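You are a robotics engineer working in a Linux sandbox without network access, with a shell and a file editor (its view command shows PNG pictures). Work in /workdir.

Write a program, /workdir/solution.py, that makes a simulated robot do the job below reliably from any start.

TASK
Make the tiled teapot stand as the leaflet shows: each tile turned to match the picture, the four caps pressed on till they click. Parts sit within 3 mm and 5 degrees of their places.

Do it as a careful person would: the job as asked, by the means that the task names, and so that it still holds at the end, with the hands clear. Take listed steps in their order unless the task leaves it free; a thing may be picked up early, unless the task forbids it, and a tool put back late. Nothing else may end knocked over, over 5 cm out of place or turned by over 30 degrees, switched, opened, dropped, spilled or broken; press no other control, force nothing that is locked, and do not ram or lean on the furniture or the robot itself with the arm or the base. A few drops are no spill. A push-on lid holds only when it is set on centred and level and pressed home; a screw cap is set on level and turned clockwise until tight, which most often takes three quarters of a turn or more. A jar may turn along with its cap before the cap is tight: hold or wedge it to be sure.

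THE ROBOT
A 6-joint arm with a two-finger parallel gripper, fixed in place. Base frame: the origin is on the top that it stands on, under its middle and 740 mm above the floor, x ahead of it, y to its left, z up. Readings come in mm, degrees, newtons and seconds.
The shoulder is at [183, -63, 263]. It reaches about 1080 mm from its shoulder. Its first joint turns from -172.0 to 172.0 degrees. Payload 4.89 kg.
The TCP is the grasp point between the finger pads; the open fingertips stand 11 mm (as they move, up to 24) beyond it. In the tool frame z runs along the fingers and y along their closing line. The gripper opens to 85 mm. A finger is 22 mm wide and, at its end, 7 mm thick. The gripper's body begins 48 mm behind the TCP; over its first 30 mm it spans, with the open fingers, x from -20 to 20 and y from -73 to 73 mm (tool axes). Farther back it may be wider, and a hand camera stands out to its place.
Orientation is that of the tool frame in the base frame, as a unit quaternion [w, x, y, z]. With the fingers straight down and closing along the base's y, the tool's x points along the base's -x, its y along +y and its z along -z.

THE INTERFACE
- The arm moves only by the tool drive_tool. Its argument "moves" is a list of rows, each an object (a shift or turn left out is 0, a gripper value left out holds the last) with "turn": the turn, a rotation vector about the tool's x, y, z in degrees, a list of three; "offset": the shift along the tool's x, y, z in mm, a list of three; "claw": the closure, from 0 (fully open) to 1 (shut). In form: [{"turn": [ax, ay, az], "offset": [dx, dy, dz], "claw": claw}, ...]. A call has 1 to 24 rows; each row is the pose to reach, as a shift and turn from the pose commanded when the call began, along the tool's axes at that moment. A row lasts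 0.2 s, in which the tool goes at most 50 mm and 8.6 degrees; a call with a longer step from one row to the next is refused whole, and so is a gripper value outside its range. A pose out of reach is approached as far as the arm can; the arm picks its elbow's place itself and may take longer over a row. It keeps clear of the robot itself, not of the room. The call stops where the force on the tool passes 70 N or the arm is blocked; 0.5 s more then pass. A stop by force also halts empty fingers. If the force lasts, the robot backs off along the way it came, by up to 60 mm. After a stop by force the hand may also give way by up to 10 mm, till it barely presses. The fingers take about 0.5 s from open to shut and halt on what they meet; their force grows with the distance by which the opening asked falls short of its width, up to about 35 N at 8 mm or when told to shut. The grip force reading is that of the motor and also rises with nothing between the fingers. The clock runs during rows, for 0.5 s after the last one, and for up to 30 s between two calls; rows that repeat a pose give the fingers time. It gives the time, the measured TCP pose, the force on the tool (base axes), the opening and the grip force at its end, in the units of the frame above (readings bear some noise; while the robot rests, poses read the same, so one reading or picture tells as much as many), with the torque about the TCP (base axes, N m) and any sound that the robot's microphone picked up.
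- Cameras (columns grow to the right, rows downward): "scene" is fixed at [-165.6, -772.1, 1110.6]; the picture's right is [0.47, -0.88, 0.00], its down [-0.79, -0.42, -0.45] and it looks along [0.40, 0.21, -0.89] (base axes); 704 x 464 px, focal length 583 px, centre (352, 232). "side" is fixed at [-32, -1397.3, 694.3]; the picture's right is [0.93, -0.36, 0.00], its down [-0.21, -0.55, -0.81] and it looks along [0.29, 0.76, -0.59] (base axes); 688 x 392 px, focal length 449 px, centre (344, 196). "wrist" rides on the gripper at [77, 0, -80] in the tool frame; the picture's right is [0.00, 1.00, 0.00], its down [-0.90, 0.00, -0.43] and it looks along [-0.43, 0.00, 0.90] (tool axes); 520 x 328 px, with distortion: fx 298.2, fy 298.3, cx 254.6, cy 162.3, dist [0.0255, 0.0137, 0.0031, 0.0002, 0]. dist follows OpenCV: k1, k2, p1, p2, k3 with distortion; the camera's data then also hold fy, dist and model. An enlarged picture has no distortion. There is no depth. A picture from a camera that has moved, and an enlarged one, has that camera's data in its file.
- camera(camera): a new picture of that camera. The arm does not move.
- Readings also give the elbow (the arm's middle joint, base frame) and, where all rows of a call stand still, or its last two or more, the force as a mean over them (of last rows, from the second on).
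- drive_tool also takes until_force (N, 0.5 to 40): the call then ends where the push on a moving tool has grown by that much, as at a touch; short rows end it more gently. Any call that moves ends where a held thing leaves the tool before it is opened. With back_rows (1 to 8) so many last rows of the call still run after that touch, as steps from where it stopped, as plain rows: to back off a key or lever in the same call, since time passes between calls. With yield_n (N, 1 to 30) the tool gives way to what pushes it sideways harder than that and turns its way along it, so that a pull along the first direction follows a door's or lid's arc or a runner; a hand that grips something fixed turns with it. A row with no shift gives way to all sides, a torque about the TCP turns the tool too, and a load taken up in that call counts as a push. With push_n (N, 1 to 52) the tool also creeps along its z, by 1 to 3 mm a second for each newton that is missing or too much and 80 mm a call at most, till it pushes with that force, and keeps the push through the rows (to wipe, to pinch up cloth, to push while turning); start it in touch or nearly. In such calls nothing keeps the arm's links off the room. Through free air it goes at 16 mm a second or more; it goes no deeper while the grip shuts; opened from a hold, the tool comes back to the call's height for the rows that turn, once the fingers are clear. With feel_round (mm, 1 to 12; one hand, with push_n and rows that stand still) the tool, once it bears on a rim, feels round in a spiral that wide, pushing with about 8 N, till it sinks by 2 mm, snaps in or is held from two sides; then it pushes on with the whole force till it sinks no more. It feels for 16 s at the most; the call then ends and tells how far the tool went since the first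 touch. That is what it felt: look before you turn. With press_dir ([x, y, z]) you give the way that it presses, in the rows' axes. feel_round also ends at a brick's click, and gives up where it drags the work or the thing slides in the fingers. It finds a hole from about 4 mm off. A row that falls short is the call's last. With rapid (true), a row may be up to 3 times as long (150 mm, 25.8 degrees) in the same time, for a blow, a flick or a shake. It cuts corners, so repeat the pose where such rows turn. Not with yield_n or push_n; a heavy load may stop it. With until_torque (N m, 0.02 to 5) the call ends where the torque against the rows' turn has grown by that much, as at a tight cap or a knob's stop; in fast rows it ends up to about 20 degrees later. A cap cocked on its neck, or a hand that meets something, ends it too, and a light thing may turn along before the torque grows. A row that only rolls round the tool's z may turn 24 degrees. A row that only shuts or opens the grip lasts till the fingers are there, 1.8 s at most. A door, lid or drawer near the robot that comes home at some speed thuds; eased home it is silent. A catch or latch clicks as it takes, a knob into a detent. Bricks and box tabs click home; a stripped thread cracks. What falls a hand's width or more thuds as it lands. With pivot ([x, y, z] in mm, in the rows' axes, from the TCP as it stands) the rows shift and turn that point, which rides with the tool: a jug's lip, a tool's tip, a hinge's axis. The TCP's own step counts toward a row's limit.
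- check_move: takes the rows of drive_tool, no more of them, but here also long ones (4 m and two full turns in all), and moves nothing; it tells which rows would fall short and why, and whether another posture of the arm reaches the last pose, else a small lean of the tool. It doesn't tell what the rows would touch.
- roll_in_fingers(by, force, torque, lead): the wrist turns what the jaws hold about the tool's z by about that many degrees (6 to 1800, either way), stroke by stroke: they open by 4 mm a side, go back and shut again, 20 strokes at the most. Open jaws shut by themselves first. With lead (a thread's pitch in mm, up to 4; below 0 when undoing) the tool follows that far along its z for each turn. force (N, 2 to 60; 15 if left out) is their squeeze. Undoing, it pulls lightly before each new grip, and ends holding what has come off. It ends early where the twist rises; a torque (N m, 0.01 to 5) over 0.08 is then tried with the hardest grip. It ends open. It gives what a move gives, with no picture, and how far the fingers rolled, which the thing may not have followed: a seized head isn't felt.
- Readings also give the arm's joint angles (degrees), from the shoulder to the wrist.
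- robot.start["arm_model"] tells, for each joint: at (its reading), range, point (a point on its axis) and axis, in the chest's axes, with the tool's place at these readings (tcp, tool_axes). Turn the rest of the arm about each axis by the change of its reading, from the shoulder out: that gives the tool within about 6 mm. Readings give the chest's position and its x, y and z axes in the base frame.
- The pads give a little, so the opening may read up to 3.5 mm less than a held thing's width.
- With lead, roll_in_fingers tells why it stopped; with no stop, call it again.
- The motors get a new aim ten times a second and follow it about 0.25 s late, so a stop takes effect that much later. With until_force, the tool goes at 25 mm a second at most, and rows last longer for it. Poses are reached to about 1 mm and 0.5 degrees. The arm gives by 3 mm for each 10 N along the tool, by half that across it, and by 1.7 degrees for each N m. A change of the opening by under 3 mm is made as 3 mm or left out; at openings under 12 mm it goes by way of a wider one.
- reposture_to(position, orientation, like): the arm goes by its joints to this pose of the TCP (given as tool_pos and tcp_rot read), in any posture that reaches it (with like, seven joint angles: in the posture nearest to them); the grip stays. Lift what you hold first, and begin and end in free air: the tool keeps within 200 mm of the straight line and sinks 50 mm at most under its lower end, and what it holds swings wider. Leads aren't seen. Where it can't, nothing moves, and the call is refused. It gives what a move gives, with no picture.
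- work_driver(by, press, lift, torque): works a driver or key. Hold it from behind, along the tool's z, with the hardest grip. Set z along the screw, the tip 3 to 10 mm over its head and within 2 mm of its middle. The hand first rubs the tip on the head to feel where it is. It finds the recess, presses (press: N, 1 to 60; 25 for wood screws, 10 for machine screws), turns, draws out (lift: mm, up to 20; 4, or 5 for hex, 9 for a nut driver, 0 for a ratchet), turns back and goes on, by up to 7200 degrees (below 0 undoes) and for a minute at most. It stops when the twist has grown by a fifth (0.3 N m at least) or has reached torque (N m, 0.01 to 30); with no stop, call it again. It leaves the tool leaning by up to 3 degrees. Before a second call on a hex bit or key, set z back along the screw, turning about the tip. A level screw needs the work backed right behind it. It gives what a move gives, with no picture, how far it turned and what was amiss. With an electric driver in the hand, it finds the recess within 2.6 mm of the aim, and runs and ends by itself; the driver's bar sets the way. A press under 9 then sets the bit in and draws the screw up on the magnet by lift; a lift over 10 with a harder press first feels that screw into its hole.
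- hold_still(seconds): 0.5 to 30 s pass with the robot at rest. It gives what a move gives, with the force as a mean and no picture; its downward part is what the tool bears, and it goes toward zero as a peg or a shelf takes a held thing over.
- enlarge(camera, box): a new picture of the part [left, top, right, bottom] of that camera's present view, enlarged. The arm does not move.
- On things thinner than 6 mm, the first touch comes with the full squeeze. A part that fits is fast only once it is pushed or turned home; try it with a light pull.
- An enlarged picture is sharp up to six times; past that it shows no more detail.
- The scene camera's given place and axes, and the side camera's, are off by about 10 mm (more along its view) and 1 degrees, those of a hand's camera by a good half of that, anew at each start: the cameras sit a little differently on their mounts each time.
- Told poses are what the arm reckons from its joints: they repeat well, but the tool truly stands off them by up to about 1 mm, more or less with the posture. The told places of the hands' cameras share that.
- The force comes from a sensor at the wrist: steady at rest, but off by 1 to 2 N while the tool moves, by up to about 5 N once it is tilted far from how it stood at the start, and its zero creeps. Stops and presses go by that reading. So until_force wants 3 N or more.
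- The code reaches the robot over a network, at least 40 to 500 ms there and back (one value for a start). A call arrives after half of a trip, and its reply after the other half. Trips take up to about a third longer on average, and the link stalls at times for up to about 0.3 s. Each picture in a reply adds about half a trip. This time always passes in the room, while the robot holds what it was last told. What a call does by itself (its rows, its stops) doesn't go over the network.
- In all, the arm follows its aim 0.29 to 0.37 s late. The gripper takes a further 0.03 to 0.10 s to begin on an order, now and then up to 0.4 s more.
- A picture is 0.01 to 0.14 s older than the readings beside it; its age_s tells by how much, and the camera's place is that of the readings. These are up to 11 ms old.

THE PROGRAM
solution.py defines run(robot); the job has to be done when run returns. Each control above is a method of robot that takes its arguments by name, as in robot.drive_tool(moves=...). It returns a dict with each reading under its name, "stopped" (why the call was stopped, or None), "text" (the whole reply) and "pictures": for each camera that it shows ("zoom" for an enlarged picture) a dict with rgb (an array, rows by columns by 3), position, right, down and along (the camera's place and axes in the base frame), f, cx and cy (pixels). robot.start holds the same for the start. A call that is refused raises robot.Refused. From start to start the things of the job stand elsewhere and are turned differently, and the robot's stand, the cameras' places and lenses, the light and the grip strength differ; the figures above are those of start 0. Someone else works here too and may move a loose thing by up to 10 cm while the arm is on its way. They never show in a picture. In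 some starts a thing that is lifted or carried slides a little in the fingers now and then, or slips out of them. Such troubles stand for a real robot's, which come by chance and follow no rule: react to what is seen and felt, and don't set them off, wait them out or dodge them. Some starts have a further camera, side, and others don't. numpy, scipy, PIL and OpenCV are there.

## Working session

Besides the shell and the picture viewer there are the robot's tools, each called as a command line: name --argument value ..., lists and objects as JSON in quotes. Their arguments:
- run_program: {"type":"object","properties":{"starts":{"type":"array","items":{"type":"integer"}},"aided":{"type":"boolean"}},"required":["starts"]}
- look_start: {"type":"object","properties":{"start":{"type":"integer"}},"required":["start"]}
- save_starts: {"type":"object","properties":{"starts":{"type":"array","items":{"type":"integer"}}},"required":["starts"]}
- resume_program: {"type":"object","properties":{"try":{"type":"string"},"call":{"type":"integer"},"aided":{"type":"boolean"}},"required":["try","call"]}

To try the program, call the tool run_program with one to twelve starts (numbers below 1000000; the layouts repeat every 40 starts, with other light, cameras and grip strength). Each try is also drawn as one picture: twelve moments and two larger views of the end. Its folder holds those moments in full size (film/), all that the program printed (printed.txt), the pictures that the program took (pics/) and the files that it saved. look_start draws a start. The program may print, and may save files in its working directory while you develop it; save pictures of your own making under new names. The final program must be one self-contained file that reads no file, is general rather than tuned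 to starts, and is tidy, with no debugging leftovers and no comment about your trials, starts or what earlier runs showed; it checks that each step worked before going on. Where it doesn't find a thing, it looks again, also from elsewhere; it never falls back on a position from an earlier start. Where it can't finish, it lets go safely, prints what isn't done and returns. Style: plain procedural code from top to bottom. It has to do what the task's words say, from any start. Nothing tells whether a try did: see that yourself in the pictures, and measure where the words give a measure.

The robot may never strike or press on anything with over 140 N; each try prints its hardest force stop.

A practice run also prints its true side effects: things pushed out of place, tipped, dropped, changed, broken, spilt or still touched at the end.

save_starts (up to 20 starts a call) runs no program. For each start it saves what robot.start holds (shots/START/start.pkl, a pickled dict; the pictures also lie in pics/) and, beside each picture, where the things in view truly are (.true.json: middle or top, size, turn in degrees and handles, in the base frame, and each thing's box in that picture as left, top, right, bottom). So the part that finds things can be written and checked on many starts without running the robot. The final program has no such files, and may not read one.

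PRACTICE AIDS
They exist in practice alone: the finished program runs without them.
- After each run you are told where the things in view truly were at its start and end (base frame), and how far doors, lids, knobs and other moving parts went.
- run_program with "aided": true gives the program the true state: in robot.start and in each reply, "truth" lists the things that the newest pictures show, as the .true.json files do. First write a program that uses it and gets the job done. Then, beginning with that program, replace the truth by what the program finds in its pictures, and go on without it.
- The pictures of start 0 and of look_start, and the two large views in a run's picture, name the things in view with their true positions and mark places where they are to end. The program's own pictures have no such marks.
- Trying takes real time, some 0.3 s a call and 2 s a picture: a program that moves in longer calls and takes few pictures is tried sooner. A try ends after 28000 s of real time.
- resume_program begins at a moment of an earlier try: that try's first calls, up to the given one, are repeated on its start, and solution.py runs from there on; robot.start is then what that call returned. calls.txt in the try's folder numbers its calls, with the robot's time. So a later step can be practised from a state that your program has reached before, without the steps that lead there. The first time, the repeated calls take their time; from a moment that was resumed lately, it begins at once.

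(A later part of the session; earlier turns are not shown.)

```bash
cd /workdir && ls && wc -l src/*.py && cat src/1_motion.py
```

```text
__pycache__
ba.py
ba2.py
build.sh
ed.py
lib0.py
mont.py
off.py
pics
rect.py
runs
shotmont.py
shots
show.py
solution.py
src
start0
survey.py
t1.py
tilefit.py
tmp
  370 src/1_motion.py
  129 src/2_shapes.py
  147 src/3_vision.py
   91 src/4_spot.py
  236 src/5_look.py
  384 src/6_handle.py
  100 src/7_main.py
   33 src/collect.py
   51 src/dev.py
   44 src/x_exp.py
 1585 total
"""Assembles the tiled teapot stand in the leaflet's order.

Lengths are in mm and angles in degrees. A pose is a 4 x 4 matrix, in the robot's
base frame unless it is said to be in another one.
"""
import re
from functools import lru_cache
from itertools import product, takewhile
from types import SimpleNamespace

import cv2
import numpy as np
from scipy.ndimage import gaussian_filter1d
from scipy.spatial.transform import Rotation

OPEN = 85.0                # the gripper's widest opening
FINGER_HALF = 11.0         # half a finger's width
TRAVEL_Z = 85.0            # height of the TCP at which a held part clears the stand
SURVEY_Z = 330.0           # height of the TCP at which the hand clears the leaflet
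POST = (-125.0, -145.0)    # where the mast on the robot's pedestal stands
BASE_TOP = 14.0
PIN_AT, TILE_PITCH = 82.0, 48.0
LEAFLET_LEAN = 30.0
UP = np.array([0.0, 0.0, 1.0])

arm = SimpleNamespace()    # the robot, its last readings and its calibration
room = SimpleNamespace()   # what has been seen on the table


class Trouble(Exception):
    """A step did not work out."""


# ---------------------------------------------------------------- geometry

def pose(x=0.0, y=0.0, z=0.0, rx=0.0, ry=0.0, rz=0.0):
    """The pose with this shift and this rotation vector."""
    T = np.eye(4)
    T[:3, :3] = cv2.Rodrigues(np.radians([float(rx), float(ry), float(rz)]))[0]
    T[:3, 3] = x, y, z
    return T


def numbers(T):
    """The shift and rotation vector of a pose."""
    return np.r_[T[:3, 3], Rotation.from_matrix(T[:3, :3]).as_rotvec(degrees=True)]


def inv(T):
    return np.linalg.inv(T)


def apply(T, points):
    return np.asarray(points, float) @ T[:3, :3].T + T[:3, 3]


def length(v):
    return np.linalg.norm(v, axis=-1)


def unit(v):
    return v / (length(v)[..., None] + 1e-12)


def wrap(angle, period=360.0):
    return (angle + period / 2) % period - period / 2


def bearing(v):
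    return np.degrees(np.arctan2(v[1], v[0]))


def heading(T):
    """Where the x axis of a pose points, seen from above."""
    return bearing(T[:2, 0])


def tilt(T):
    """The angle between the z axis of a pose and straight up."""
    return np.degrees(np.arccos(np.clip(T[2, 2], -1, 1)))


def apart(A, B):
    """The distance between two poses, seen from above."""
    return length(A[:2, 3] - B[:2, 3])


def downward(place, yaw, lean=(0, 0, 0)):
    """The tool pose with the fingers down and the camera towards yaw, then leant over."""
    return pose(*place, *lean) @ pose(rz=yaw) @ pose(rx=180)


def yaw_and_lean(T):
    """The yaw and lean with which downward gives a tool pose."""
    lean = unit(np.cross(T[:3, 2], UP)) * (180 - tilt(T))
    return heading(pose(0, 0, 0, *-lean) @ T), lean


def at_height(T, z):
    return pose(z=z - T[2, 3]) @ T


def box_corners(low, high):
    return np.array(list(product(*zip(low, high))), float)


def box_distance(points, low, high):
    """How far points lie outside a box; below zero inside it."""
    beyond = np.maximum(np.subtract(low, points), np.subtract(points, high))
    return length(np.maximum(beyond, 0)) + np.minimum(beyond.max(-1), 0)


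# ---------------------------------------------------------------- the arm's shape

def tip_reach(width):
    """How far the fingertips stand beyond the TCP at this opening."""
    return np.sqrt(57.15 ** 2 - (width / 2 - 5.7) ** 2) - 32.95


def arm_frames(angles):
    """A point on each joint's axis, the axes and the tool pose at these joint angles."""
    model = arm.model
    T, points, axes = pose(*arm.chest), [], []
    for point, axis, turn in zip(model["point"], model["axis"], angles - model["at"]):
        points.append(apply(T, point))
        axes.append(T[:3, :3] @ axis)
        step = pose(0, 0, 0, *(axis * turn))
        step[:3, 3] = point - step[:3, :3] @ point
        T = T @ step
    tool = pose(*model["tcp"])
    tool[:3, :3] = model["tool_axes"].T
    return np.array(points), np.array(axes), T @ tool


def solve_joints(T, angles):
    """Joint angles near the given ones that reach T, and the joints' places; or None."""
    for _ in range(25):
        points, axes, tool = arm_frames(angles)
        turn = cv2.Rodrigues(T[:3, :3] @ tool[:3, :3].T)[0].ravel()
        miss = np.r_[T[:3, 3] - tool[:3, 3], 200 * turn]
        if length(miss) < 1.0:
            low, high = arm.model["range"].T
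            inside = (low == high) | ((angles > low + 2) & (angles < high - 2))
            return (angles, points) if inside.all() else None
        J = np.c_[np.cross(axes, tool[:3, 3] - points), 200 * axes].T
        step = np.degrees(J.T @ np.linalg.solve(J @ J.T + 4 * np.eye(6), miss))
        angles = angles + step * min(1, 20 / np.abs(step).max())
    return None


def obstacle_distance(points):
    """How far points are from the leaflet's stand and from the robot's pedestal."""
    distance = box_distance(points, (-165, -190, 55), (165, 105, 100))
    if room.leaflet is None:
        return distance
    sheet = box_distance(apply(inv(room.leaflet @ pose(ry=LEAFLET_LEAN)), points), (0, -213, -10), (20, 213, 303))
    prop = box_distance(apply(inv(room.leaflet), points), (100, -213, -10), (195, 213, 150))
    return np.minimum(distance, np.minimum(sheet, prop))


def hand_balls(T, width):
    """The middles and radii of balls that cover the hand; the first six are the fingers."""
    side = width / 2
    balls = [(0, s * y, z, r) for y, z, r in
             ((side + 3, 12, 11), (side + 6, -10, 14), (side + 12, -35, 20), (44, -66, 22)) for s in (-1, 1)]
    balls = np.array(balls + [(0, 0, -90, 38), (0, 0, -125, 42), (0, 0, -180, 50),
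                              (0, 0, -242, 60), (82, 0, -91, 30)], float)
    return apply(T, balls[:, :3]), balls[:, 3]


def hand_room(T, width):
    """The least gap between the hand, with its camera and what it holds, and the obstacles."""
    middles, radii = hand_balls(T, width)
    gap = (obstacle_distance(middles) - radii).min()
    if arm.held:
        half = half_size(arm.held.kind)
        gap = min(gap, obstacle_distance(apply(T @ arm.held.grip, box_corners(-half, half))).min())
    return gap


def hand_height(T):
    """How far the hand's body and camera are above the stand or any part that may lie there."""
    middles, radii = hand_balls(T, 0)
    over_stand = length(middles[:, :2] - room.middle[:2]) < 135 + radii
    return (middles[:, 2] - radii - np.where(over_stand, 41, 23))[6:].min()


def to_easy_reach(place):
    """The level way from a place to the ring round the robot where the arm works best."""
    out = np.r_[place[:2] - arm.model["point"][0][:2], 0]
    return 560 * unit(out) - out


def follow(path, angles, post_gap=110):
    """The joint angles at the end of a path that the arm can follow freely, or None."""
    for T in path:
        solved = solve_joints(T, angles)
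        if solved is None:
            return None
        angles, points = solved
        elbow, wrist1, wrist2 = points[3:6]
        links = np.r_[np.linspace(elbow, wrist1, 7), np.linspace(wrist1, wrist2, 3)]
        gaps = obstacle_distance(links) - 75, links[:, 2] - 100, length(links[:, :2] - POST) - post_gap
        if np.min(gaps) < 0:
            return None
    return angles


def posture_for(T):
    """Joint angles that reach T with the elbow up and the wrist over the tool, or None."""
    out = apply(T, (0, 0, -242))[:2] - arm.model["point"][0][:2]
    first = bearing(out) - np.degrees(np.arcsin(min(1, 134 / length(out))))
    raised = np.degrees(np.arcsin(np.clip((length(out) - 120) / 817, 0.2, 0.95)))
    guess = [first, raised, 0, 180 - 2 * raised, 180 - raised, 90, wrap(first - yaw_and_lean(T)[0] + 180)]
    return follow([T], np.array(guess), 135)


def can_be_at(T, width):
    return hand_room(T, width) > 3 and posture_for(T) is not None


# ---------------------------------------------------------------- moving

def line(A, B, step=45.0, turn=8.0):
    """Poses from A (left out) to B, at most one row apart."""
    move = numbers(inv(A) @ B)
    count = int(max(1, np.ceil(length(move[:3]) / step), np.ceil(length(move[3:]) / turn)))
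    return [A @ pose(*(move * (k + 1) / count)) for k in range(count)]


def sweep(A, B, spin, curved, detour, timing):
    """Poses from A to B, straight or curved round the robot, while the hand spins."""
    hub = arm.model["point"][0][:2]
    a, b = complex(*(A[:2, 3] - hub)), complex(*(B[:2, 3] - hub))
    (yaw, lean_a), (_, lean_b) = yaw_and_lean(A), yaw_and_lean(B)
    t = np.linspace(0, 1, 600)
    spot = a + (b - a) * t
    if curved:
        spot = np.interp(t, (0, 1), np.abs([a, b])) * np.exp(1j * np.interp(t, (0, 1), np.angle([a, b])))
    place = np.c_[hub[0] + spot.real, hub[1] + spot.imag, np.interp(t, (0, 1), (A[2, 3], B[2, 3]))]
    place += np.outer(np.interp(t, (0, 0.25, 0.75, 1), (0, 1, 1, 0)), detour)
    turned = spin * np.interp(t, timing, (0, 1))
    effort = np.maximum(length(np.diff(place, axis=0)) / 38,
                        (np.abs(np.diff(turned)) + np.diff(t) * length(lean_b - lean_a)) / 7)
    effort = np.r_[0, np.cumsum(effort + 1e-6)]
    picks = np.searchsorted(effort, np.linspace(0, effort[-1], int(effort[-1]) + 2)[1:-1])
    return [downward(place[k], yaw + turned[k], lean_a + (lean_b - lean_a) * t[k]) for k in picks] + [B]


def rows_for(path):
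    """The rows for a path, with turns that run on past half a circle."""
    rows, turn = [], np.zeros(3)
    for T in path:
        move = numbers(inv(arm.aim) @ T)
        turn = move[3:] - 360 * unit(move[3:]) * (length(move[3:] - turn) > 180)
        rows.append({"offset": move[:3].tolist(), "turn": turn.tolist()})
    return rows


def robot_objection(path):
    """What the robot has against a path, such as that it would meet itself; or nothing."""
    rows = list(takewhile(lambda row: length(row["turn"]) < 290, rows_for(path)))
    picks = np.unique(np.linspace(len(rows) - 1, 0, min(24, len(rows))).round().astype(int))
    text = arm.robot.check_move(moves=[rows[k] for k in picks])["text"]
    if "short by" in text: log("check:", path[-1][:3, 3], text[text.index("("):][:90])  # DEV
    return text if "short by" in text else ""


def note(reply):
    """Keeps the readings of a reply."""
    w, x, y, z = reply["tcp_rot"]
    arm.tool = pose(*reply["tool_pos"], *Rotation.from_quat([x, y, z, w]).as_rotvec(degrees=True))
    arm.angles = np.array(reply["joint angles"], float)
    arm.width = reply["grip_width"]
    arm.force = np.array(reply["ft_force"], float)
    arm.reply = reply
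    arm.clicks += len(re.findall("^heard:.*(snap|click)", reply["text"], re.MULTILINE))
    dev_note(reply)  # DEV


def drive(path, width=None, **options):
    """Runs the tool along a path. Returns False if it was stopped or fell short."""
    for first in range(0, len(path), 24):
        piece = path[first:first + 24]
        rows = rows_for(piece)
        if width is not None:
            rows[0]["claw"] = float(np.clip(1 - width / OPEN, 0, 1))
        note(arm.robot.drive_tool(moves=rows, **options))
        if arm.reply["stopped"] or "out of reach" in arm.reply["text"]:
            arm.aim, arm.adrift = arm.tool, True
            return False
        arm.aim = piece[-1]
    return True


def anchor():
    """Gives the robot its aim anew, in free air, after a stop or a push has shifted it."""
    log("anchor", numbers(inv(arm.aim) @ arm.tool))  # DEV
    x, y, z, w = Rotation.from_matrix(arm.aim[:3, :3]).as_quat().tolist()
    try:
        note(arm.robot.reposture_to(position=arm.aim[:3, 3].tolist(), orientation=[w, x, y, z],
                                    like=arm.angles.tolist()))
        arm.adrift = False
    except arm.robot.Refused:
        log("anchor refused")  # DEV
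        T, arm.aim = arm.aim, arm.tool
        drive(line(arm.aim, T) + [T])
    log("anchored", numbers(inv(arm.aim) @ arm.tool))  # DEV


def routes(A, B):
    """Paths from A to B that keep the hand off the obstacles, the simplest first."""
    spin = wrap(yaw_and_lean(B)[0] - yaw_and_lean(A)[0])
    back = -room.leaflet[:3, 0] if room.leaflet is not None else np.zeros(3)
    easy = unit(to_easy_reach((A[:3, 3] + B[:3, 3]) / 2))
    need = min(12, hand_room(A, arm.width) - 1, hand_room(B, arm.width) - 1)
    for detour, timing, curved, turn in product(
            (0 * UP, 50 * (back + UP), 90 * easy + 40 * UP, 130 * UP, 125 * (back + UP), 130 * easy + 260 * UP),
            ((0, 1), (0.3, 0.7), (0, 0.4), (0.6, 1)), (True, False),
            (spin, spin - np.copysign(360, spin))):
        path = sweep(A, B, turn, curved, detour, timing)
        if all(hand_room(T, arm.width) > need and hand_height(T) > 10 for T in path):
            yield path


def travel(T, width=None, onward=()):
    """Takes the tool to T through free air, if there is a way there and on through the onward poses."""
    if not can_be_at(T, max(arm.width, width or 0)):
        return False
    start, end = (pose(z=max(0, TRAVEL_Z - P[2, 3], 35 - hand_height(P))) @ P for P in (arm.aim, T))
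    rise = line(arm.aim, start) if start[2, 3] > arm.aim[2, 3] + 1 else []
    asked = 0
    for middle in routes(start, end):
        path = rise + middle + line(end, T, step=25)
        if follow([*path, *onward], arm.angles) is None:
            continue
        objection = robot_objection([*path, *onward])
        if not objection:
            if not drive(path + [T], width) and arm.reply["stopped"]:
                raise Trouble("the arm stopped on its way: " + arm.reply["stopped"])
            arrived = arm.aim is T
            if arrived and (arm.adrift or length((arm.tool - T)[:3, 3]) > 1.8):
                anchor()
            return arrived
        asked += 1
        if asked == (2 if "no clear posture" in objection else 20):
            break
    return False


def move(path, width=None):
    """Runs the tool along a short path that should be free."""
    if not drive(path, width):
        raise Trouble("the arm did not get there: " + (arm.reply["stopped"] or "out of reach"))


def feel_towards(T, force=5.0, step=2.0):
    """Moves slowly towards T till the tool touches something. Returns how far it fell short."""
    way, adrift = unit((T - arm.aim)[:3, 3]), arm.adrift
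    if drive(line(arm.aim, T, step=step), until_force=force):
        return 0.0
    short = way @ (T - arm.tool)[:3, 3]
    arm.aim, arm.adrift = pose(*-short * way) @ T, adrift
    return short


def push_down(force, **options):
    """Lets the tool push along its fingers with this force."""
    drive([arm.aim] * 6, push_n=force, **options)
    arm.aim, arm.adrift = arm.tool, True
```

```bash
cd /workdir && cat src/2_shapes.py src/3_vision.py
```

```text
# ---------------------------------------------------------------- what the things look like
# A part's frame has its origin in the part's middle and z up as it sits in the stand.
# A rail lies along x, its full-length half down. A tile's outer side is towards +x, +y.

GREEN, YELLOW, WHITE = (45, 115, 65), (215, 175, 40), (215, 215, 215)
RED, BLUE = (180, 70, 40), (35, 65, 150)
# Weights on log(red, green, blue) by which a material's edge makes a step of at least 1.
SLATE, BRASS, WOOD, PAPER, DARK = (5, -14, 5), (3.3, 2.2, -5.5), (15, -9, -6), (7, -19, 14), (-1, -1, -1)
TILE_HALF, TILE_THICK = 23.72, 13.0
CAP_HALF = 6.0
TILES = ("flower tile", "border tile", "corner tile")
PARTS = TILES + ("rail", "cap")


def disc(x, y, radius):
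    angle = np.radians(np.arange(0, 360, 5))
    return np.c_[x + radius * np.cos(angle), y + radius * np.sin(angle)]


def petal(root, tip, half_width):
    t = np.linspace(0, 1, 25)
    way = np.subtract(tip, root)
    bulge = np.outer(half_width * np.abs(np.sin(np.pi * t ** 0.8)) ** 0.95, unit(way)[::-1] * (1, -1))
    spine = root + np.outer(t, way)
    return np.r_[spine + bulge, (spine - bulge)[-2:0:-1]]


def lifted(outline, z):
    return np.c_[outline, np.full(len(outline), z)]


def tile_pattern(kind):
    """The painted shapes of a tile as (colour, outline), the undermost first."""
    square = TILE_HALF * np.array([(1, 1), (-1, 1), (-1, -1), (1, -1)])
    if kind == "flower tile":
        rays = disc(0, 0, 1)[::9]
        return ([(GREEN, square)] + [(YELLOW, petal(0.55 * ray, 21.67 * ray, 3.97)) for ray in rays[::2]]
                + [(WHITE, petal(0.2 * ray, 28.67 * ray, 4.11)) for ray in rays[1::2]]
                + [(RED, disc(0, 0, 5.32))])
    if kind == "border tile":
        return ([(BLUE, square), (WHITE, disc(-47.9, 0, 58.65)), (YELLOW, disc(-47.9, 0, 54.3)),
                 (RED, petal((-20.6, 0), (1.38, 0), 3.87))]
                + [(GREEN, petal((-22.5, 0), (-4.2, y), 4.07)) for y in (-15.44, 15.44)]
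                + [(WHITE, disc(17.81, y, 2.2)) for y in (-14.47, 0, 14.47)])
    return ([(BLUE, square), (WHITE, disc(-48.3, -48.3, 59.2)), (YELLOW, disc(-48.3, -48.3, 54.84))]
            + [(WHITE, petal((-4.7, -4.7), tip, 3.64)) for tip in ((17.6, 17.6), (15.17, -2), (-2, 15.17))]
            + [(RED, disc(-4.8, -4.8, 2.92))])


@lru_cache(None)
def tile_face(kind):
    """A tile's face in the middle of a white picture 64 mm wide, at 10 pixels to the mm."""
    face = np.full((640, 640, 3), WHITE, np.uint8)
    for colour, outline in tile_pattern(kind):
        cv2.fillPoly(face, [np.round(outline * 10 + 319.5).astype(np.int32)], colour)
    beside = np.abs(np.arange(640) - 319.5) > 10 * TILE_HALF
    face[beside] = face[:, beside] = WHITE
    return face.astype(np.float32)


def rounded_box(low, high, radius):
    ways = unit(np.array(list(product((-1, 0, 1), repeat=3)), float))
    return (box_corners(np.add(low, radius), np.subtract(high, radius))[:, None] + radius * ways).reshape(-1, 3)


@lru_cache(None)
def bodies(kind):
    """The convex pieces that a thing is made of, as (points, material)."""
    if kind == "leaflet":
        return [(apply(pose(ry=LEAFLET_LEAN), box_corners((0, -210, 0), (0, 210, 300))), PAPER)]
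    if kind == "base":
        return [(rounded_box((-97, -97, 0), (97, 97, BASE_TOP), 0.8), SLATE)]
    if kind == "rail":
        return [(rounded_box((-91, -9, -7), (91, 9, 0), 0.6), WOOD),
                (rounded_box((-72.6, -9, -7), (72.6, 9, 7), 0.6), WOOD)]
    if kind == "cap":
        profile = ((7.6, -CAP_HALF), (7.95, -5.6), (7.95, 4.5), (7.5, 4.9), (4, 5.6), (0, CAP_HALF))
        return [(np.vstack([lifted(disc(0, 0, radius), z) for radius, z in profile]), BRASS)]
    half = np.array([TILE_HALF, TILE_HALF, TILE_THICK / 2])
    return [(box_corners(-half, half), None)]


@lru_cache(None)
def half_size(kind):
    return np.abs(shell(kind, np.eye(4))).max(0)


def shell(kind, T):
    """Points that span a thing at T."""
    return apply(T, np.vstack([points for points, _ in bodies(kind)]))


def walk_round(ring, spacing):
    """Evenly spaced points on a closed line, and the line's direction at each."""
    sides = np.roll(ring, -1, axis=0) - ring
    ends = np.cumsum(length(sides))
    walked = np.arange(spacing / 2, ends[-1], spacing)
    k = np.searchsorted(ends, walked)
    return ring[k] + sides[k] - unit(sides[k]) * (ends[k] - walked)[:, None], unit(sides[k])


@lru_cache(None)
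def markings(kind):
    """Paint edges and hole rims on a part's flat faces: rows of point, direction, colour step."""
    rows = [np.zeros((0, 9))]
    holes = {"rail": [(x, 3.6, z) for x in (-PIN_AT, PIN_AT) for z in (0, -7)], "cap": [(0, 3.25, -CAP_HALF)]}
    for x, radius, z in holes.get(kind, ()):
        points, ways = walk_round(lifted(disc(x, 0, radius), z)[::1 if z == 0 else -1], 0.7)
        rows.append(np.c_[points, ways, np.tile(DARK, (len(points), 1)) * (0.6 if kind == "cap" else 2)])
    for _, outline in tile_pattern(kind)[1:] if kind in TILES else ():
        points, ways = walk_round(lifted(outline, TILE_THICK / 2), 1.5)
        inward = ways[:, 1::-1] * (-1, 1)
        probes = np.array([points[:, :2] + inward * step for step in (0.9, 0.25, -0.25, -0.9)])
        column, row = np.clip(probes * 10 + 320, 0, 639).astype(int).transpose(2, 0, 1)
        deep, inside, outside, far = np.log(tile_face(kind)[row, column])
        plain = (length(deep - inside) + length(far - outside) == 0) & (length(inside - outside) > 0)
        rows.append(np.c_[points, ways, 14 * unit(inside - outside)][plain])
    return np.vstack(rows)


def finger_bodies(width):
    """Boxes round the fingers and their links, in the tool frame."""
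    side, tip = width / 2, tip_reach(width)
    pad = np.r_[box_corners((-12, side - 0.5, tip - 40), (12, side + 9, tip + 0.7)),
                box_corners((-13, side, tip - 40), (13, side + 17, tip - 30))]
    link = box_corners((-20, side - 3, -55), (20, side + 35, tip - 36))
    return [points * (1, sign, 1) for points in (pad, link) for sign in (-1, 1)]


# ---------------------------------------------------------------- pictures

def as_view(picture):
    """A picture of the hand camera with its lens, its told pose and the hand's state."""
    axes = np.transpose([picture["right"], picture["down"], picture["along"]])
    view = SimpleNamespace(rgb=np.asarray(picture["rgb"], np.float32), focal=picture["f"],
                           centre=np.array([picture["cx"], picture["cy"]]) - 0.5,
                           told=pose(*picture["position"], *Rotation.from_matrix(axes).as_rotvec(degrees=True)))
    view.size = np.array(view.rgb.shape[1::-1])
    view.light = (view.rgb + 6) ** 2.2
    view.clear = np.pad(np.ones(view.size[::-1] - 4, np.uint8), 2)
    for points in finger_bodies(arm.width):
        hide(view, apply(arm.tool, points))
    return view


def camera_of(view):
    return view.told @ arm.camera_fix


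def project(view, points, camera=None):
    """The pixels at which points are seen, and the pixels to the mm there."""
    local = apply(inv(camera_of(view) if camera is None else camera), points)
    scale = view.focal / np.maximum(local[..., 2], 5)
    return local[..., :2] * scale[..., None] + view.centre, scale


def hide(view, points):
    """Leaves what lies behind a convex body out of all that is measured in a view."""
    cv2.fillConvexPoly(view.clear, cv2.convexHull(project(view, points)[0].round().astype(np.int32)), 0)


def sample(image, pixels):
    return cv2.remap(image, pixels.astype(np.float32), None, cv2.INTER_LINEAR, borderMode=cv2.BORDER_REPLICATE)


def take_view(points=None, margin=6.0, of_held=False):
    """A new picture from the hand camera, enlarged round the points if any are given."""
    lens = SimpleNamespace(**{**vars(arm.lens), "told": arm.tool @ arm.camera_mount})
    low, size = np.zeros(2), lens.size
    if points is not None:
        pixels, scale = project(lens, points)
        low = np.clip(pixels.min(0) - margin * scale.max(), 0, lens.size)
        high = np.clip(pixels.max(0) + margin * scale.max(), 0, lens.size)
        size = lens.size * max(1 / 6, *((high - low) / lens.size))
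        low = np.clip((low + high - size) / 2, 0, lens.size - size)
    reply = arm.robot.enlarge(camera="wrist", box=[int(round(edge)) for edge in (*low, *(low + size))])
    dev_shot(reply)  # DEV
    view = as_view(reply["pictures"]["zoom"])
    arm.pictures += 1       # the camera's told place on the hand is averaged over all pictures
    arm.camera_mount = arm.camera_mount @ pose(*numbers(inv(lens.told) @ view.told) / arm.pictures)
    arm.tool = view.told @ inv(arm.camera_mount)
    if arm.held and not of_held:
        half = half_size(arm.held.kind) + 2
        hide(view, apply(arm.tool @ arm.held.grip, box_corners(-half, half)))
    return view


# ---------------------------------------------------------------- measuring a pose by edges

def visible_edges(kind, T, view):
    """The edges that a view should show of a thing at T, in rows like those of markings."""
    eye = apply(inv(T), camera_of(view)[:3, 3])
    marks = markings(kind)
    rows = [marks[unit(eye - marks[:, :3])[:, 2] * np.where(marks[:, 2] < 0, -1, 1) > 0.3]]
    pieces = [(points[cv2.convexHull(project(view, apply(T, points))[0].astype(np.float32),
                                     clockwise=True, returnPoints=False).ravel()], material)
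              for points, material in bodies(kind) if material is not None]
    for ring, material in pieces:
        points, ways = walk_round(ring, max(np.sqrt(length(np.ptp(ring, axis=0))) / 5, 2.5 * length(eye) / view.focal))
        outer = np.ones(len(points), bool)
        for other, other_material in pieces:
            if other_material is material and other is not ring:
                border = project(view, apply(T, other))[0].astype(np.float32)
                outer &= [cv2.pointPolygonTest(border, pixel, True) < 0.5
                          for pixel in project(view, apply(T, points))[0]]
        rows.append(np.c_[points, ways, np.tile(material, (len(points), 1))][outer])
    return np.vstack(rows)


def find_edges(kind, T, view, reach):
    """Seeks each edge of a thing at T in a view, up to reach mm to either side."""
    points, ways, colours = np.split(visible_edges(kind, T, view), 3, axis=1)
    pixels, scale = project(view, apply(T, points))
    along = unit(project(view, apply(T, points + 0.1 * ways))[0] - pixels)
    outward = along[:, ::-1] * (-1, 1)
    step = max(0.5, reach * np.median(scale) / 14)
    offsets = step * np.arange(-20, 21)
    track = pixels[:, None] + offsets[:, None] * outward[:, None]
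    soft = cv2.GaussianBlur(view.light, (0, 0), min(step + 0.3, 6))
    light = sum(sample(soft, track + 2 * k * step * along[:, None]) for k in range(-2, 3))

    shade = (np.log(light) * colours[:, None]).sum(2) / 2.2
    drop = -gaussian_filter1d(shade, 1.5, axis=1, order=1)
    clear = cv2.erode(sample(view.clear, track), np.ones((1, 9), np.uint8)) > 0
    peak = clear & (drop >= np.roll(drop, 1, axis=1)) & (drop >= np.roll(drop, -1, axis=1))
    nearness = np.exp(-(offsets / max(1.5, reach * np.median(scale))) ** 2)
    best = (np.sqrt(np.maximum(drop, 0)) * peak * nearness)[:, 6:-6].argmax(1) + 6
    around = np.arange(len(best))[:, None], best[:, None] + np.arange(-6, 7)

    window = light[around]
    slope = np.maximum((np.diff(window, axis=1) * (window[:, -1:] - window[:, :1])).sum(2), 0).astype(float) ** 2
    shift = offsets[best] + step * slope @ np.arange(-5.5, 6) / (slope.sum(1) + 1e-9)
    seen = clear[:, 20]
    found = seen & peak[around][:, 6] & (shade[around][:, 0] - shade[around][:, -1] > 1)
    return SimpleNamespace(view=view, points=points[found], outward=outward[found], scale=scale[found],
                           pixels=(pixels + shift[:, None] * outward)[found], seen=seen.sum(), total=len(seen))


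def edge_misses(edge_sets, T, change):
    """How far (mm) found edges lie off a thing at T, with T and the camera changed a little."""
    return np.concatenate([
        ((project(e.view, apply(T @ pose(*change[:6]), e.points), camera_of(e.view) @ pose(*change[6:]))[0]
          - e.pixels) * e.outward).sum(1) / e.scale for e in edge_sets])


def measure(kind, T, views, reach, slack, camera_slack=(0,) * 6, fine=0.6):
    """Fits a thing, guessed to be within reach mm of T, to its edges in the views.

    slack is how far each shift and turn of T may be off. Returns the pose and the
    share of the thing's edges that are seen where they should be. With camera_slack
    it also corrects the camera's place on the hand.
    """
    change = np.zeros(12)
    slack = np.r_[slack, camera_slack]
    free = np.flatnonzero(slack)
    for stage in np.geomspace(reach, fine, 3 + int(1.5 * np.log2(reach / fine))):
        edge_sets = [find_edges(kind, T @ pose(*change[:6]), view, stage) for view in views]
        scale = np.concatenate([[]] + [e.scale for e in edge_sets])
        if len(scale) < 15:
            return T, 0.0
        blur = np.hypot(stage / 4, 0.3 / scale)
        misses = edge_misses(edge_sets, T, change)
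        J = np.transpose([(edge_misses(edge_sets, T, change + 0.01 * nudge) - misses) / 0.01
                          for nudge in np.eye(12)[free]])
        for _ in range(6):
            weighted = J.T * 40 * len(views) / len(misses) / (blur ** 2 + misses ** 2)
            change[free] -= np.linalg.solve(weighted @ J + np.diag(slack[free] ** -2.0),
                                            weighted @ misses + change[free] / slack[free] ** 2)
            misses = edge_misses(edge_sets, T, change)
        arm.camera_fix = arm.camera_fix @ pose(*change[6:])
        change[6:] = 0
    expected = sum(max(e.seen, 0.25 * e.total) for e in edge_sets)
    DEV.last = edge_sets, misses  # DEV
    return T @ pose(*change[:6]), np.sum(np.abs(misses) < np.hypot(fine / 2, 0.7 / scale)) / expected
```

```bash
cd /workdir && cat src/4_spot.py src/5_look.py
```

```text
# ---------------------------------------------------------------- spotting things

CELL = 2.0                 # the size of a pixel in a plan view


def plan_view(views, middle, radius, z):
    """The views laid onto the level plane at height z, as if seen from straight above."""
    steps = np.arange(-radius, radius + 1, CELL)
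    places = np.dstack(np.meshgrid(middle[0] + steps, middle[1] + steps, z))
    rgb, weight = 0, 0
    for view in views:
        pixels = project(view, places)[0]
        steepness = unit(camera_of(view)[:3, 3] - places)[..., 2]
        share = sample(view.clear, pixels) * (steepness > 0.62) * steepness ** 12
        shrink = CELL * view.focal / (camera_of(view)[2, 3] - z)
        rgb = rgb + share[..., None] * sample(cv2.GaussianBlur(view.rgb, (0, 0), 0.35 * shrink), pixels)
        weight = weight + share
    rgb = (rgb / (weight[..., None] + 1e-9)).astype(np.float32)
    shades = np.where(weight[..., None] > 0, np.log(rgb + 10), np.nan).astype(np.float32)
    return SimpleNamespace(places=places, rgb=rgb, shades=shades, known=weight > 0)


def outline_probes(kind):
    """Pairs of points just inside and outside a thing's outline."""
    if kind == "leaflet":
        return [((6, y), (-8, y)) for y in np.linspace(-200, 200, 21)]
    if kind == "cap":
        return [(3 * ray, 16 * ray) for ray in disc(0, 0, 1)[::6]]
    if kind == "base":
        side = [((90, y), (106, y)) for y in np.linspace(-80, 80, 6)]
        return np.r_[side, np.flip(side, 2), np.negative(side), -np.flip(side, 2)]
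    side = [((x, 3), (x, 17)) for x in np.linspace(-80, 80, 9)] + [((84, y), (99, y)) for y in (-3, 3)]
    return np.r_[side, np.negative(side)]


def outline_scores(kind, plan):
    """For each heading, how well a thing's outline fits at each place of a plan view."""
    probes = outline_probes(kind)
    layer = cv2.GaussianBlur(plan.shades @ np.float32(bodies(kind)[0][1]), (3, 3), 1) / 2
    size, rim = len(layer), 110
    layer = np.pad(layer, rim, constant_values=np.nan)
    for yaw in range(0, {"leaflet": 360, "base": 90, "rail": 180, "cap": 1}[kind], 3):
        cells = np.round(probes @ pose(rz=yaw)[:2, :2].T / CELL).astype(int) + rim
        score = np.zeros((size, size), np.float32)
        for (x0, y0), (x1, y1) in cells:
            step = layer[y0:y0 + size, x0:x0 + size] - layer[y1:y1 + size, x1:x1 + size]
            score += cv2.patchNaNs(step, 0).clip(-1, 1)
        if kind == "leaflet":       # it faces the base
            behind, beside = np.moveaxis((plan.places - room.middle)[..., :2] @ pose(rz=yaw)[:2, :2], 2, 0)
            score *= (behind > 90) & (np.abs(beside) < 260)
        yield yaw, score / len(cells)


def pattern_scores(kind, plan):
    """For each heading, how well a tile's pattern matches at each place of a plan view."""
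    cells = CELL * np.dstack(np.meshgrid(np.arange(-12, 13), np.arange(-12, 13)))
    inside = (length(cells) < 24.5).astype(np.float32)
    emphasis = np.eye(3, dtype=np.float32) - 0.17
    picture = plan.rgb @ emphasis
    spread = cv2.filter2D(picture ** 2, -1, inside) - cv2.filter2D(picture, -1, inside) ** 2 / inside.sum()
    spread = np.sqrt(spread.sum(2) + 12 ** 2 * inside.sum())
    whole = cv2.filter2D(plan.known.astype(np.float32), -1, inside) > 0.95 * inside.sum()
    face = cv2.GaussianBlur(tile_face(kind), (0, 0), 13) @ emphasis
    for yaw in range(0, 90 if kind == "flower tile" else 360, 9):
        pattern = sample(face, cells @ pose(rz=yaw)[:2, :2] * 10 + 319.5)
        pattern = (pattern - pattern[inside > 0].mean(0)) * inside[..., None]
        match = cv2.matchTemplate(picture, pattern / np.linalg.norm(pattern), cv2.TM_CCORR)
        yield yaw, np.pad(match, 12) * whole / spread


def covers(kind, T, places, margin):
    """Whether places lie within a margin of a thing at T, seen from above."""
    return (np.abs(apply(inv(pose(*T[:3, 3], rz=heading(T))), places)) < half_size(kind) + margin)[..., :2].all(-1)


def spot(kind, plan, least=0.55):
    """Rough poses of the things of a kind in a plan view, as (score, pose), the best first."""
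    best, yaws = np.zeros((2, *plan.known.shape), np.float32)
    for yaw, score in (pattern_scores if kind in TILES else outline_scores)(kind, plan):
        score = cv2.GaussianBlur(score, (0, 0), 0.5 if kind in TILES else 1.2)
        yaws[score > best] = yaw
        best = np.maximum(best, score)
    found = []
    while best.max() > least and len(found) < 12:
        cell = np.unravel_index(best.argmax(), best.shape)
        T = pose(*plan.places[cell], rz=yaws[cell])
        found.append((best[cell], T))
        best[covers(kind, T, plan.places, 8)] = 0
    return found


# ---------------------------------------------------------------- looking round

LEVEL = (20, 20, 0, 0, 0, 5)     # the slack of a thing that stands flat on the table
LYING_AT = {"rail": 14, "cap": 9, **dict.fromkeys(TILES, 20)}     # usual height of what is spotted


def yaws_near(yaw, step=30):
    return sorted(yaw + np.arange(-180, 180, step), key=lambda other: abs(other - yaw))


def present_yaw():
    return yaw_and_lean(arm.aim)[0]


def look_at(point, distance, yaws, sideways=0.0):
    """Brings the hand camera this far from a point, at the first yaw that the arm can get to."""
    in_view = apply(arm.camera_mount @ arm.camera_fix, (sideways, -0.06 * distance, distance))
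    axis = np.cross(UP, unit(to_easy_reach(point)))
    for lean, yaw in sorted(product((0, 10, 20, 30), enumerate(yaws)), key=lambda way: way[0] + 2.5 * way[1][0]):
        T = downward(point, yaw[1], lean * axis) @ pose(*-in_view)
        if room.leaflet is None:
            T = at_height(T, max(T[2, 3], SURVEY_Z))
        if hand_room(T, OPEN) > 10 and travel(T, None if arm.held else OPEN):
            return True
    return False


def survey():
    """Pictures of the whole work area from above; from other places at each call."""
    room.surveys += 1
    DEV.tag = "survey"  # DEV
    first = bearing(arm.aim[:3, 3] - room.middle) + 17 * room.surveys
    views = []
    for radius, turns in ((400, range(0, 360, 36)), (130, range(315, 0, -90))):
        for turn in turns:
            point = apply(pose(*room.middle, rz=first + turn), (radius, 0, 0))
            if obstacle_distance(point + 70 * UP) > -40 and look_at(point, 430, yaws_near(first + turn + 180, 45)):
                views.append(take_view())
    return views


def find_base_and_leaflet(views):
    """Finds the base, and the leaflet on its stand, which the arm has to keep clear of.

    The base's x axis is made to point away from one who reads the leaflet.
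    """
    def best_fit(kind, z, radius):
        fits = [(score, *measure(kind, at_height(T, z), views, 30, LEVEL, fine=10))
                for score, T in spot(kind, plan_view(views, room.middle, radius, 7), 0.5)[:4]]
        score, T, quality = max(fits, key=lambda fit: fit[0] + fit[2], default=(0, None, 0))
        log(kind, [(round(float(s), 2), round(float(q), 2)) for s, _, q in fits], numbers(T) if quality else None)  # DEV
        if score + quality < 0.85:
            raise Trouble(f"the {kind} is not to be seen")
        return T

    base = best_fit("base", 0, 450)
    room.middle = base[:3, 3]
    room.leaflet = best_fit("leaflet", 6, 500)
    away = heading(room.leaflet)
    room.base = pose(*room.middle, rz=away + wrap(heading(base) - away, 90))


def base_views(yaw, distance, aim=(0, 0), sideways=0.0):
    """A picture of the base without what is on it, or none. aim is taken from the camera's side."""
    DEV.tag = "base"  # DEV
    point = apply(pose(*room.base[:3, 3], rz=yaw), (*aim, BASE_TOP))
    if not look_at(point, distance, yaws_near(yaw), sideways):
        return []
    view = take_view(shell("base", room.base), 15)
    for place in room.places:
        if place.seen is not None:
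            hide(view, shell(place.kind, room.base @ place.seen))
    return [view]


def corner_views(yaw):
    """A picture of a corner of the base, from low enough for a held part to fall harmlessly."""
    return base_views(yaw, 175, (50, 70))


def measure_base(reach):
    """Measures the base from all four sides."""
    views = [view for yaw in square_yaw() + np.arange(0, 360, 90) for view in corner_views(yaw)]
    T, quality = measure("base", room.base, views, reach, LEVEL)
    if quality < 0.5:
        raise Trouble("the base is not to be seen")
    room.base = T


def calibrate():
    """Finds how the camera sits on the hand, from pictures of the base from all sides."""
    far, near = [], []
    for yaw in square_yaw() + np.arange(0, 360, 90):
        far += base_views(yaw, 320, sideways=-80) + base_views(yaw, 320, sideways=80)
        near += corner_views(yaw)
    for views, reach, camera_slack in ((far + near, 25, (7, 7, 7, 1, 1, 1)), (near, 1.5, (1, 1, 0, 0, 0, 0))):
        room.base, quality = measure("base", room.base, views, reach, LEVEL, camera_slack)
        log("calibrated", numbers(room.base), quality, numbers(arm.camera_fix), len(views))  # DEV
        if quality < 0.45:
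            raise Trouble("the pictures of the base do not agree")


def square_yaw():
    """The yaw nearest to the present one that is square to the base."""
    return present_yaw() + wrap(heading(room.base) - present_yaw(), 90)


def spot_loose(kind, view, middle, radius):
    """Like spot, for the parts in a view that are not yet in the stand."""
    hide(view, shell("leaflet", room.leaflet))
    fitted = [room.base @ place.seen for place in room.places if place.seen is not None]
    return [(score, T) for score, T in spot(kind, plan_view([view], middle, radius, LYING_AT[kind]), 0.6)
            if all(apart(T, other) > 10 for other in fitted)]


def add_hint(kind, T, score):
    """Notes where a part of a kind may lie. A score of 2 is for one that has been measured."""
    rivals = [hint for hint in room.hints if hint.kind == kind and apart(hint.pose, T) < 14]
    if all(hint.score <= score for hint in rivals):
        room.hints = [hint for hint in room.hints if all(hint is not rival for rival in rivals)]
        room.hints.append(SimpleNamespace(kind=kind, pose=T, score=score))


def gather_hints(views):
    """Notes what the survey's pictures show of loose parts and of free table."""
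    room.hints = []
    wanted = {place.kind for place in room.places if place.seen is None}
    for view, kind in product(views, wanted):
        for score, T in spot_loose(kind, view, apply(camera_of(view), 400 * UP), 330):
            add_hint(kind, T, score - 0.2 * covers("base", room.base, T[:3, 3], 0))
    room.plan = plan_view(views, room.middle, 560, 0)


def ways_to_lie(kind):
    """The ways in which a part may lie, as poses from the rough one, with the slack of each."""
    if kind in TILES:
        return [(pose(0, 0, 0, *lean, 0) @ pose(z=-TILE_THICK / 2), (6, 6, 6, 10, 10, 8))
                for lean in [(0, 0), *disc(0, 0, 17)[::12]]]
    if kind == "rail":
        return [(pose(rx=roll), (8, 6, 6, 0.3, 3, 3)) for roll in (0, 35, 90, 180, 270, 325)]
    rolls = [(0, 0), (0, 180), *product(range(0, 360, 45), (40, 90, 140))]
    return [(pose(rz=yaw) @ pose(ry=roll), (5, 5, 5, *[12 if roll % 180 else 2] * 2, 0)) for yaw, roll in rolls]


def measure_loose(kind, rough, views):
    """The pose of a loose part that best explains the views, and its quality."""
    def evidence(fit):
        return (fit[1] - 0.5) * sum(len(visible_edges(kind, fit[0], view)) for view in views)

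    fits = [measure(kind, rough @ lie, views, 6, slack) for lie, slack in ways_to_lie(kind)]
    log("   lies", [(round(tilt(T)), round(float(q), 2), round(evidence((T, q)))) for T, q in sorted(fits, key=evidence)[::-1][:7]])  # DEV
    return max(fits, key=evidence)


def examine(kind, hint):
    """Looks closely where a part may lie. Returns its pose and the pictures, or None."""
    DEV.tag = "examine " + kind  # DEV
    yaw = present_yaw()
    if kind == "rail":
        yaw += wrap(heading(hint.pose) + 90 - yaw, 180)
    for _ in range(3 if hint.score > 0.78 else 1):
        if not look_at(hint.pose[:3, 3], 210, yaws_near(yaw), -40):
            return None
        yaw, wide = present_yaw(), take_view()
        found = spot_loose(kind, wide, hint.pose[:3, 3], 200)
        log("examine", kind, hint.pose[:3, 3], round(float(hint.score), 2), [(round(float(s), 2), round(apart(T, hint.pose))) for s, T in found])  # DEV
        if found:
            rough = max(found, key=lambda one: one[0] - min(apart(one[1], hint.pose), 40) / 200)[1]
            views = [take_view(shell(kind, rough), 22)]
            if look_at(rough[:3, 3], 210, yaws_near(yaw), 50):
                views.append(take_view(shell(kind, rough), 22))
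            T, quality = measure_loose(kind, rough, views)
            log("   ->", T[:3, 3], "yaw", heading(T), "tilt", tilt(T), "q", quality, dev_truth(kind, T))  # DEV
            if quality > 0.6:
                return T, views
        yaw += 150 if kind == "rail" else 110
    return None


def upset(T, place):
    """By what angle a part at T has to be turned over for its place."""
    return abs(tilt(T) - tilt(place.pose))


def find_part(place):
    """Finds a loose part for a place, if possible one that lies the right way up."""
    def promise(hint):
        return hint.score if hint.score < 2 or upset(hint.pose, place) < 50 else 0.78 - upset(hint.pose, place) / 1e4

    for search in range(3):
        if search:
            gather_hints(survey())
        for _ in range(14):
            hints = [hint for hint in room.hints if hint.kind == place.kind]
            if place.kind == "rail" and search < 2:
                hints = [hint for hint in hints if hint.score != 2 or upset(hint.pose, place) < 130]
            if not hints:
                break
            hint = max(hints, key=promise)
            room.hints = [other for other in room.hints if other is not hint]
            found = examine(place.kind, hint)
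            if found:
                add_hint(place.kind, found[0], 2)
                if hint.score == 2 or upset(found[0], place) < 50:
                    return found
    raise Trouble(f"no {place.kind} is to be found")


def greenness(plan):
    return cv2.GaussianBlur(plan.shades[..., 1] - plan.shades[..., 0], (5, 5), 1.5)


def free_spot(radius):
    """Finds a place in easy reach where the table is bare for this radius, and looks at it."""
    DEV.tag = "free"  # DEV
    places, green = room.plan.places, greenness(room.plan)
    table = np.nanmedian(green[covers("base", room.base, places, 30) & ~covers("base", room.base, places, 10)])
    space = CELL * cv2.distanceTransform(np.pad(np.uint8(green > table - 0.09), 1), cv2.DIST_L2, 5)[1:-1, 1:-1]
    headroom = obstacle_distance(places.reshape(-1, 3) + 60 * UP).reshape(space.shape)
    awkward = np.abs(length(places[..., :2] - arm.model["point"][0][:2]) - 560)
    merit = np.minimum(space, radius + 70) + 0.5 * np.minimum(headroom, 280) - 0.3 * awkward
    merit[(space < radius) | (apply(inv(room.leaflet), places)[..., 0] > -60)] = -np.inf
    for _ in range(6):
        middle = places[np.unravel_index(merit.argmax(), merit.shape)]
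        aims = apply(pose(*middle, rz=present_yaw()), [(0.4 * radius, 60, 0), (-0.4 * radius, -60, 0)])
        views = [take_view() for aim in aims if merit.max() > -np.inf and look_at(aim, 190, yaws_near(present_yaw()))]
        if views:
            plan = plan_view(views, middle, radius, 0)
            green = greenness(plan)[length(plan.places - middle) < radius]
            log("free spot", middle, table, np.nanmin(green), np.nanmedian(green))  # DEV
            if np.nanmin(green) > max(np.nanmedian(green), table - 0.05) - 0.12:
                return middle
        merit[length(places - middle) < 60] = -np.inf
    raise Trouble("there is no free place on the table")
```

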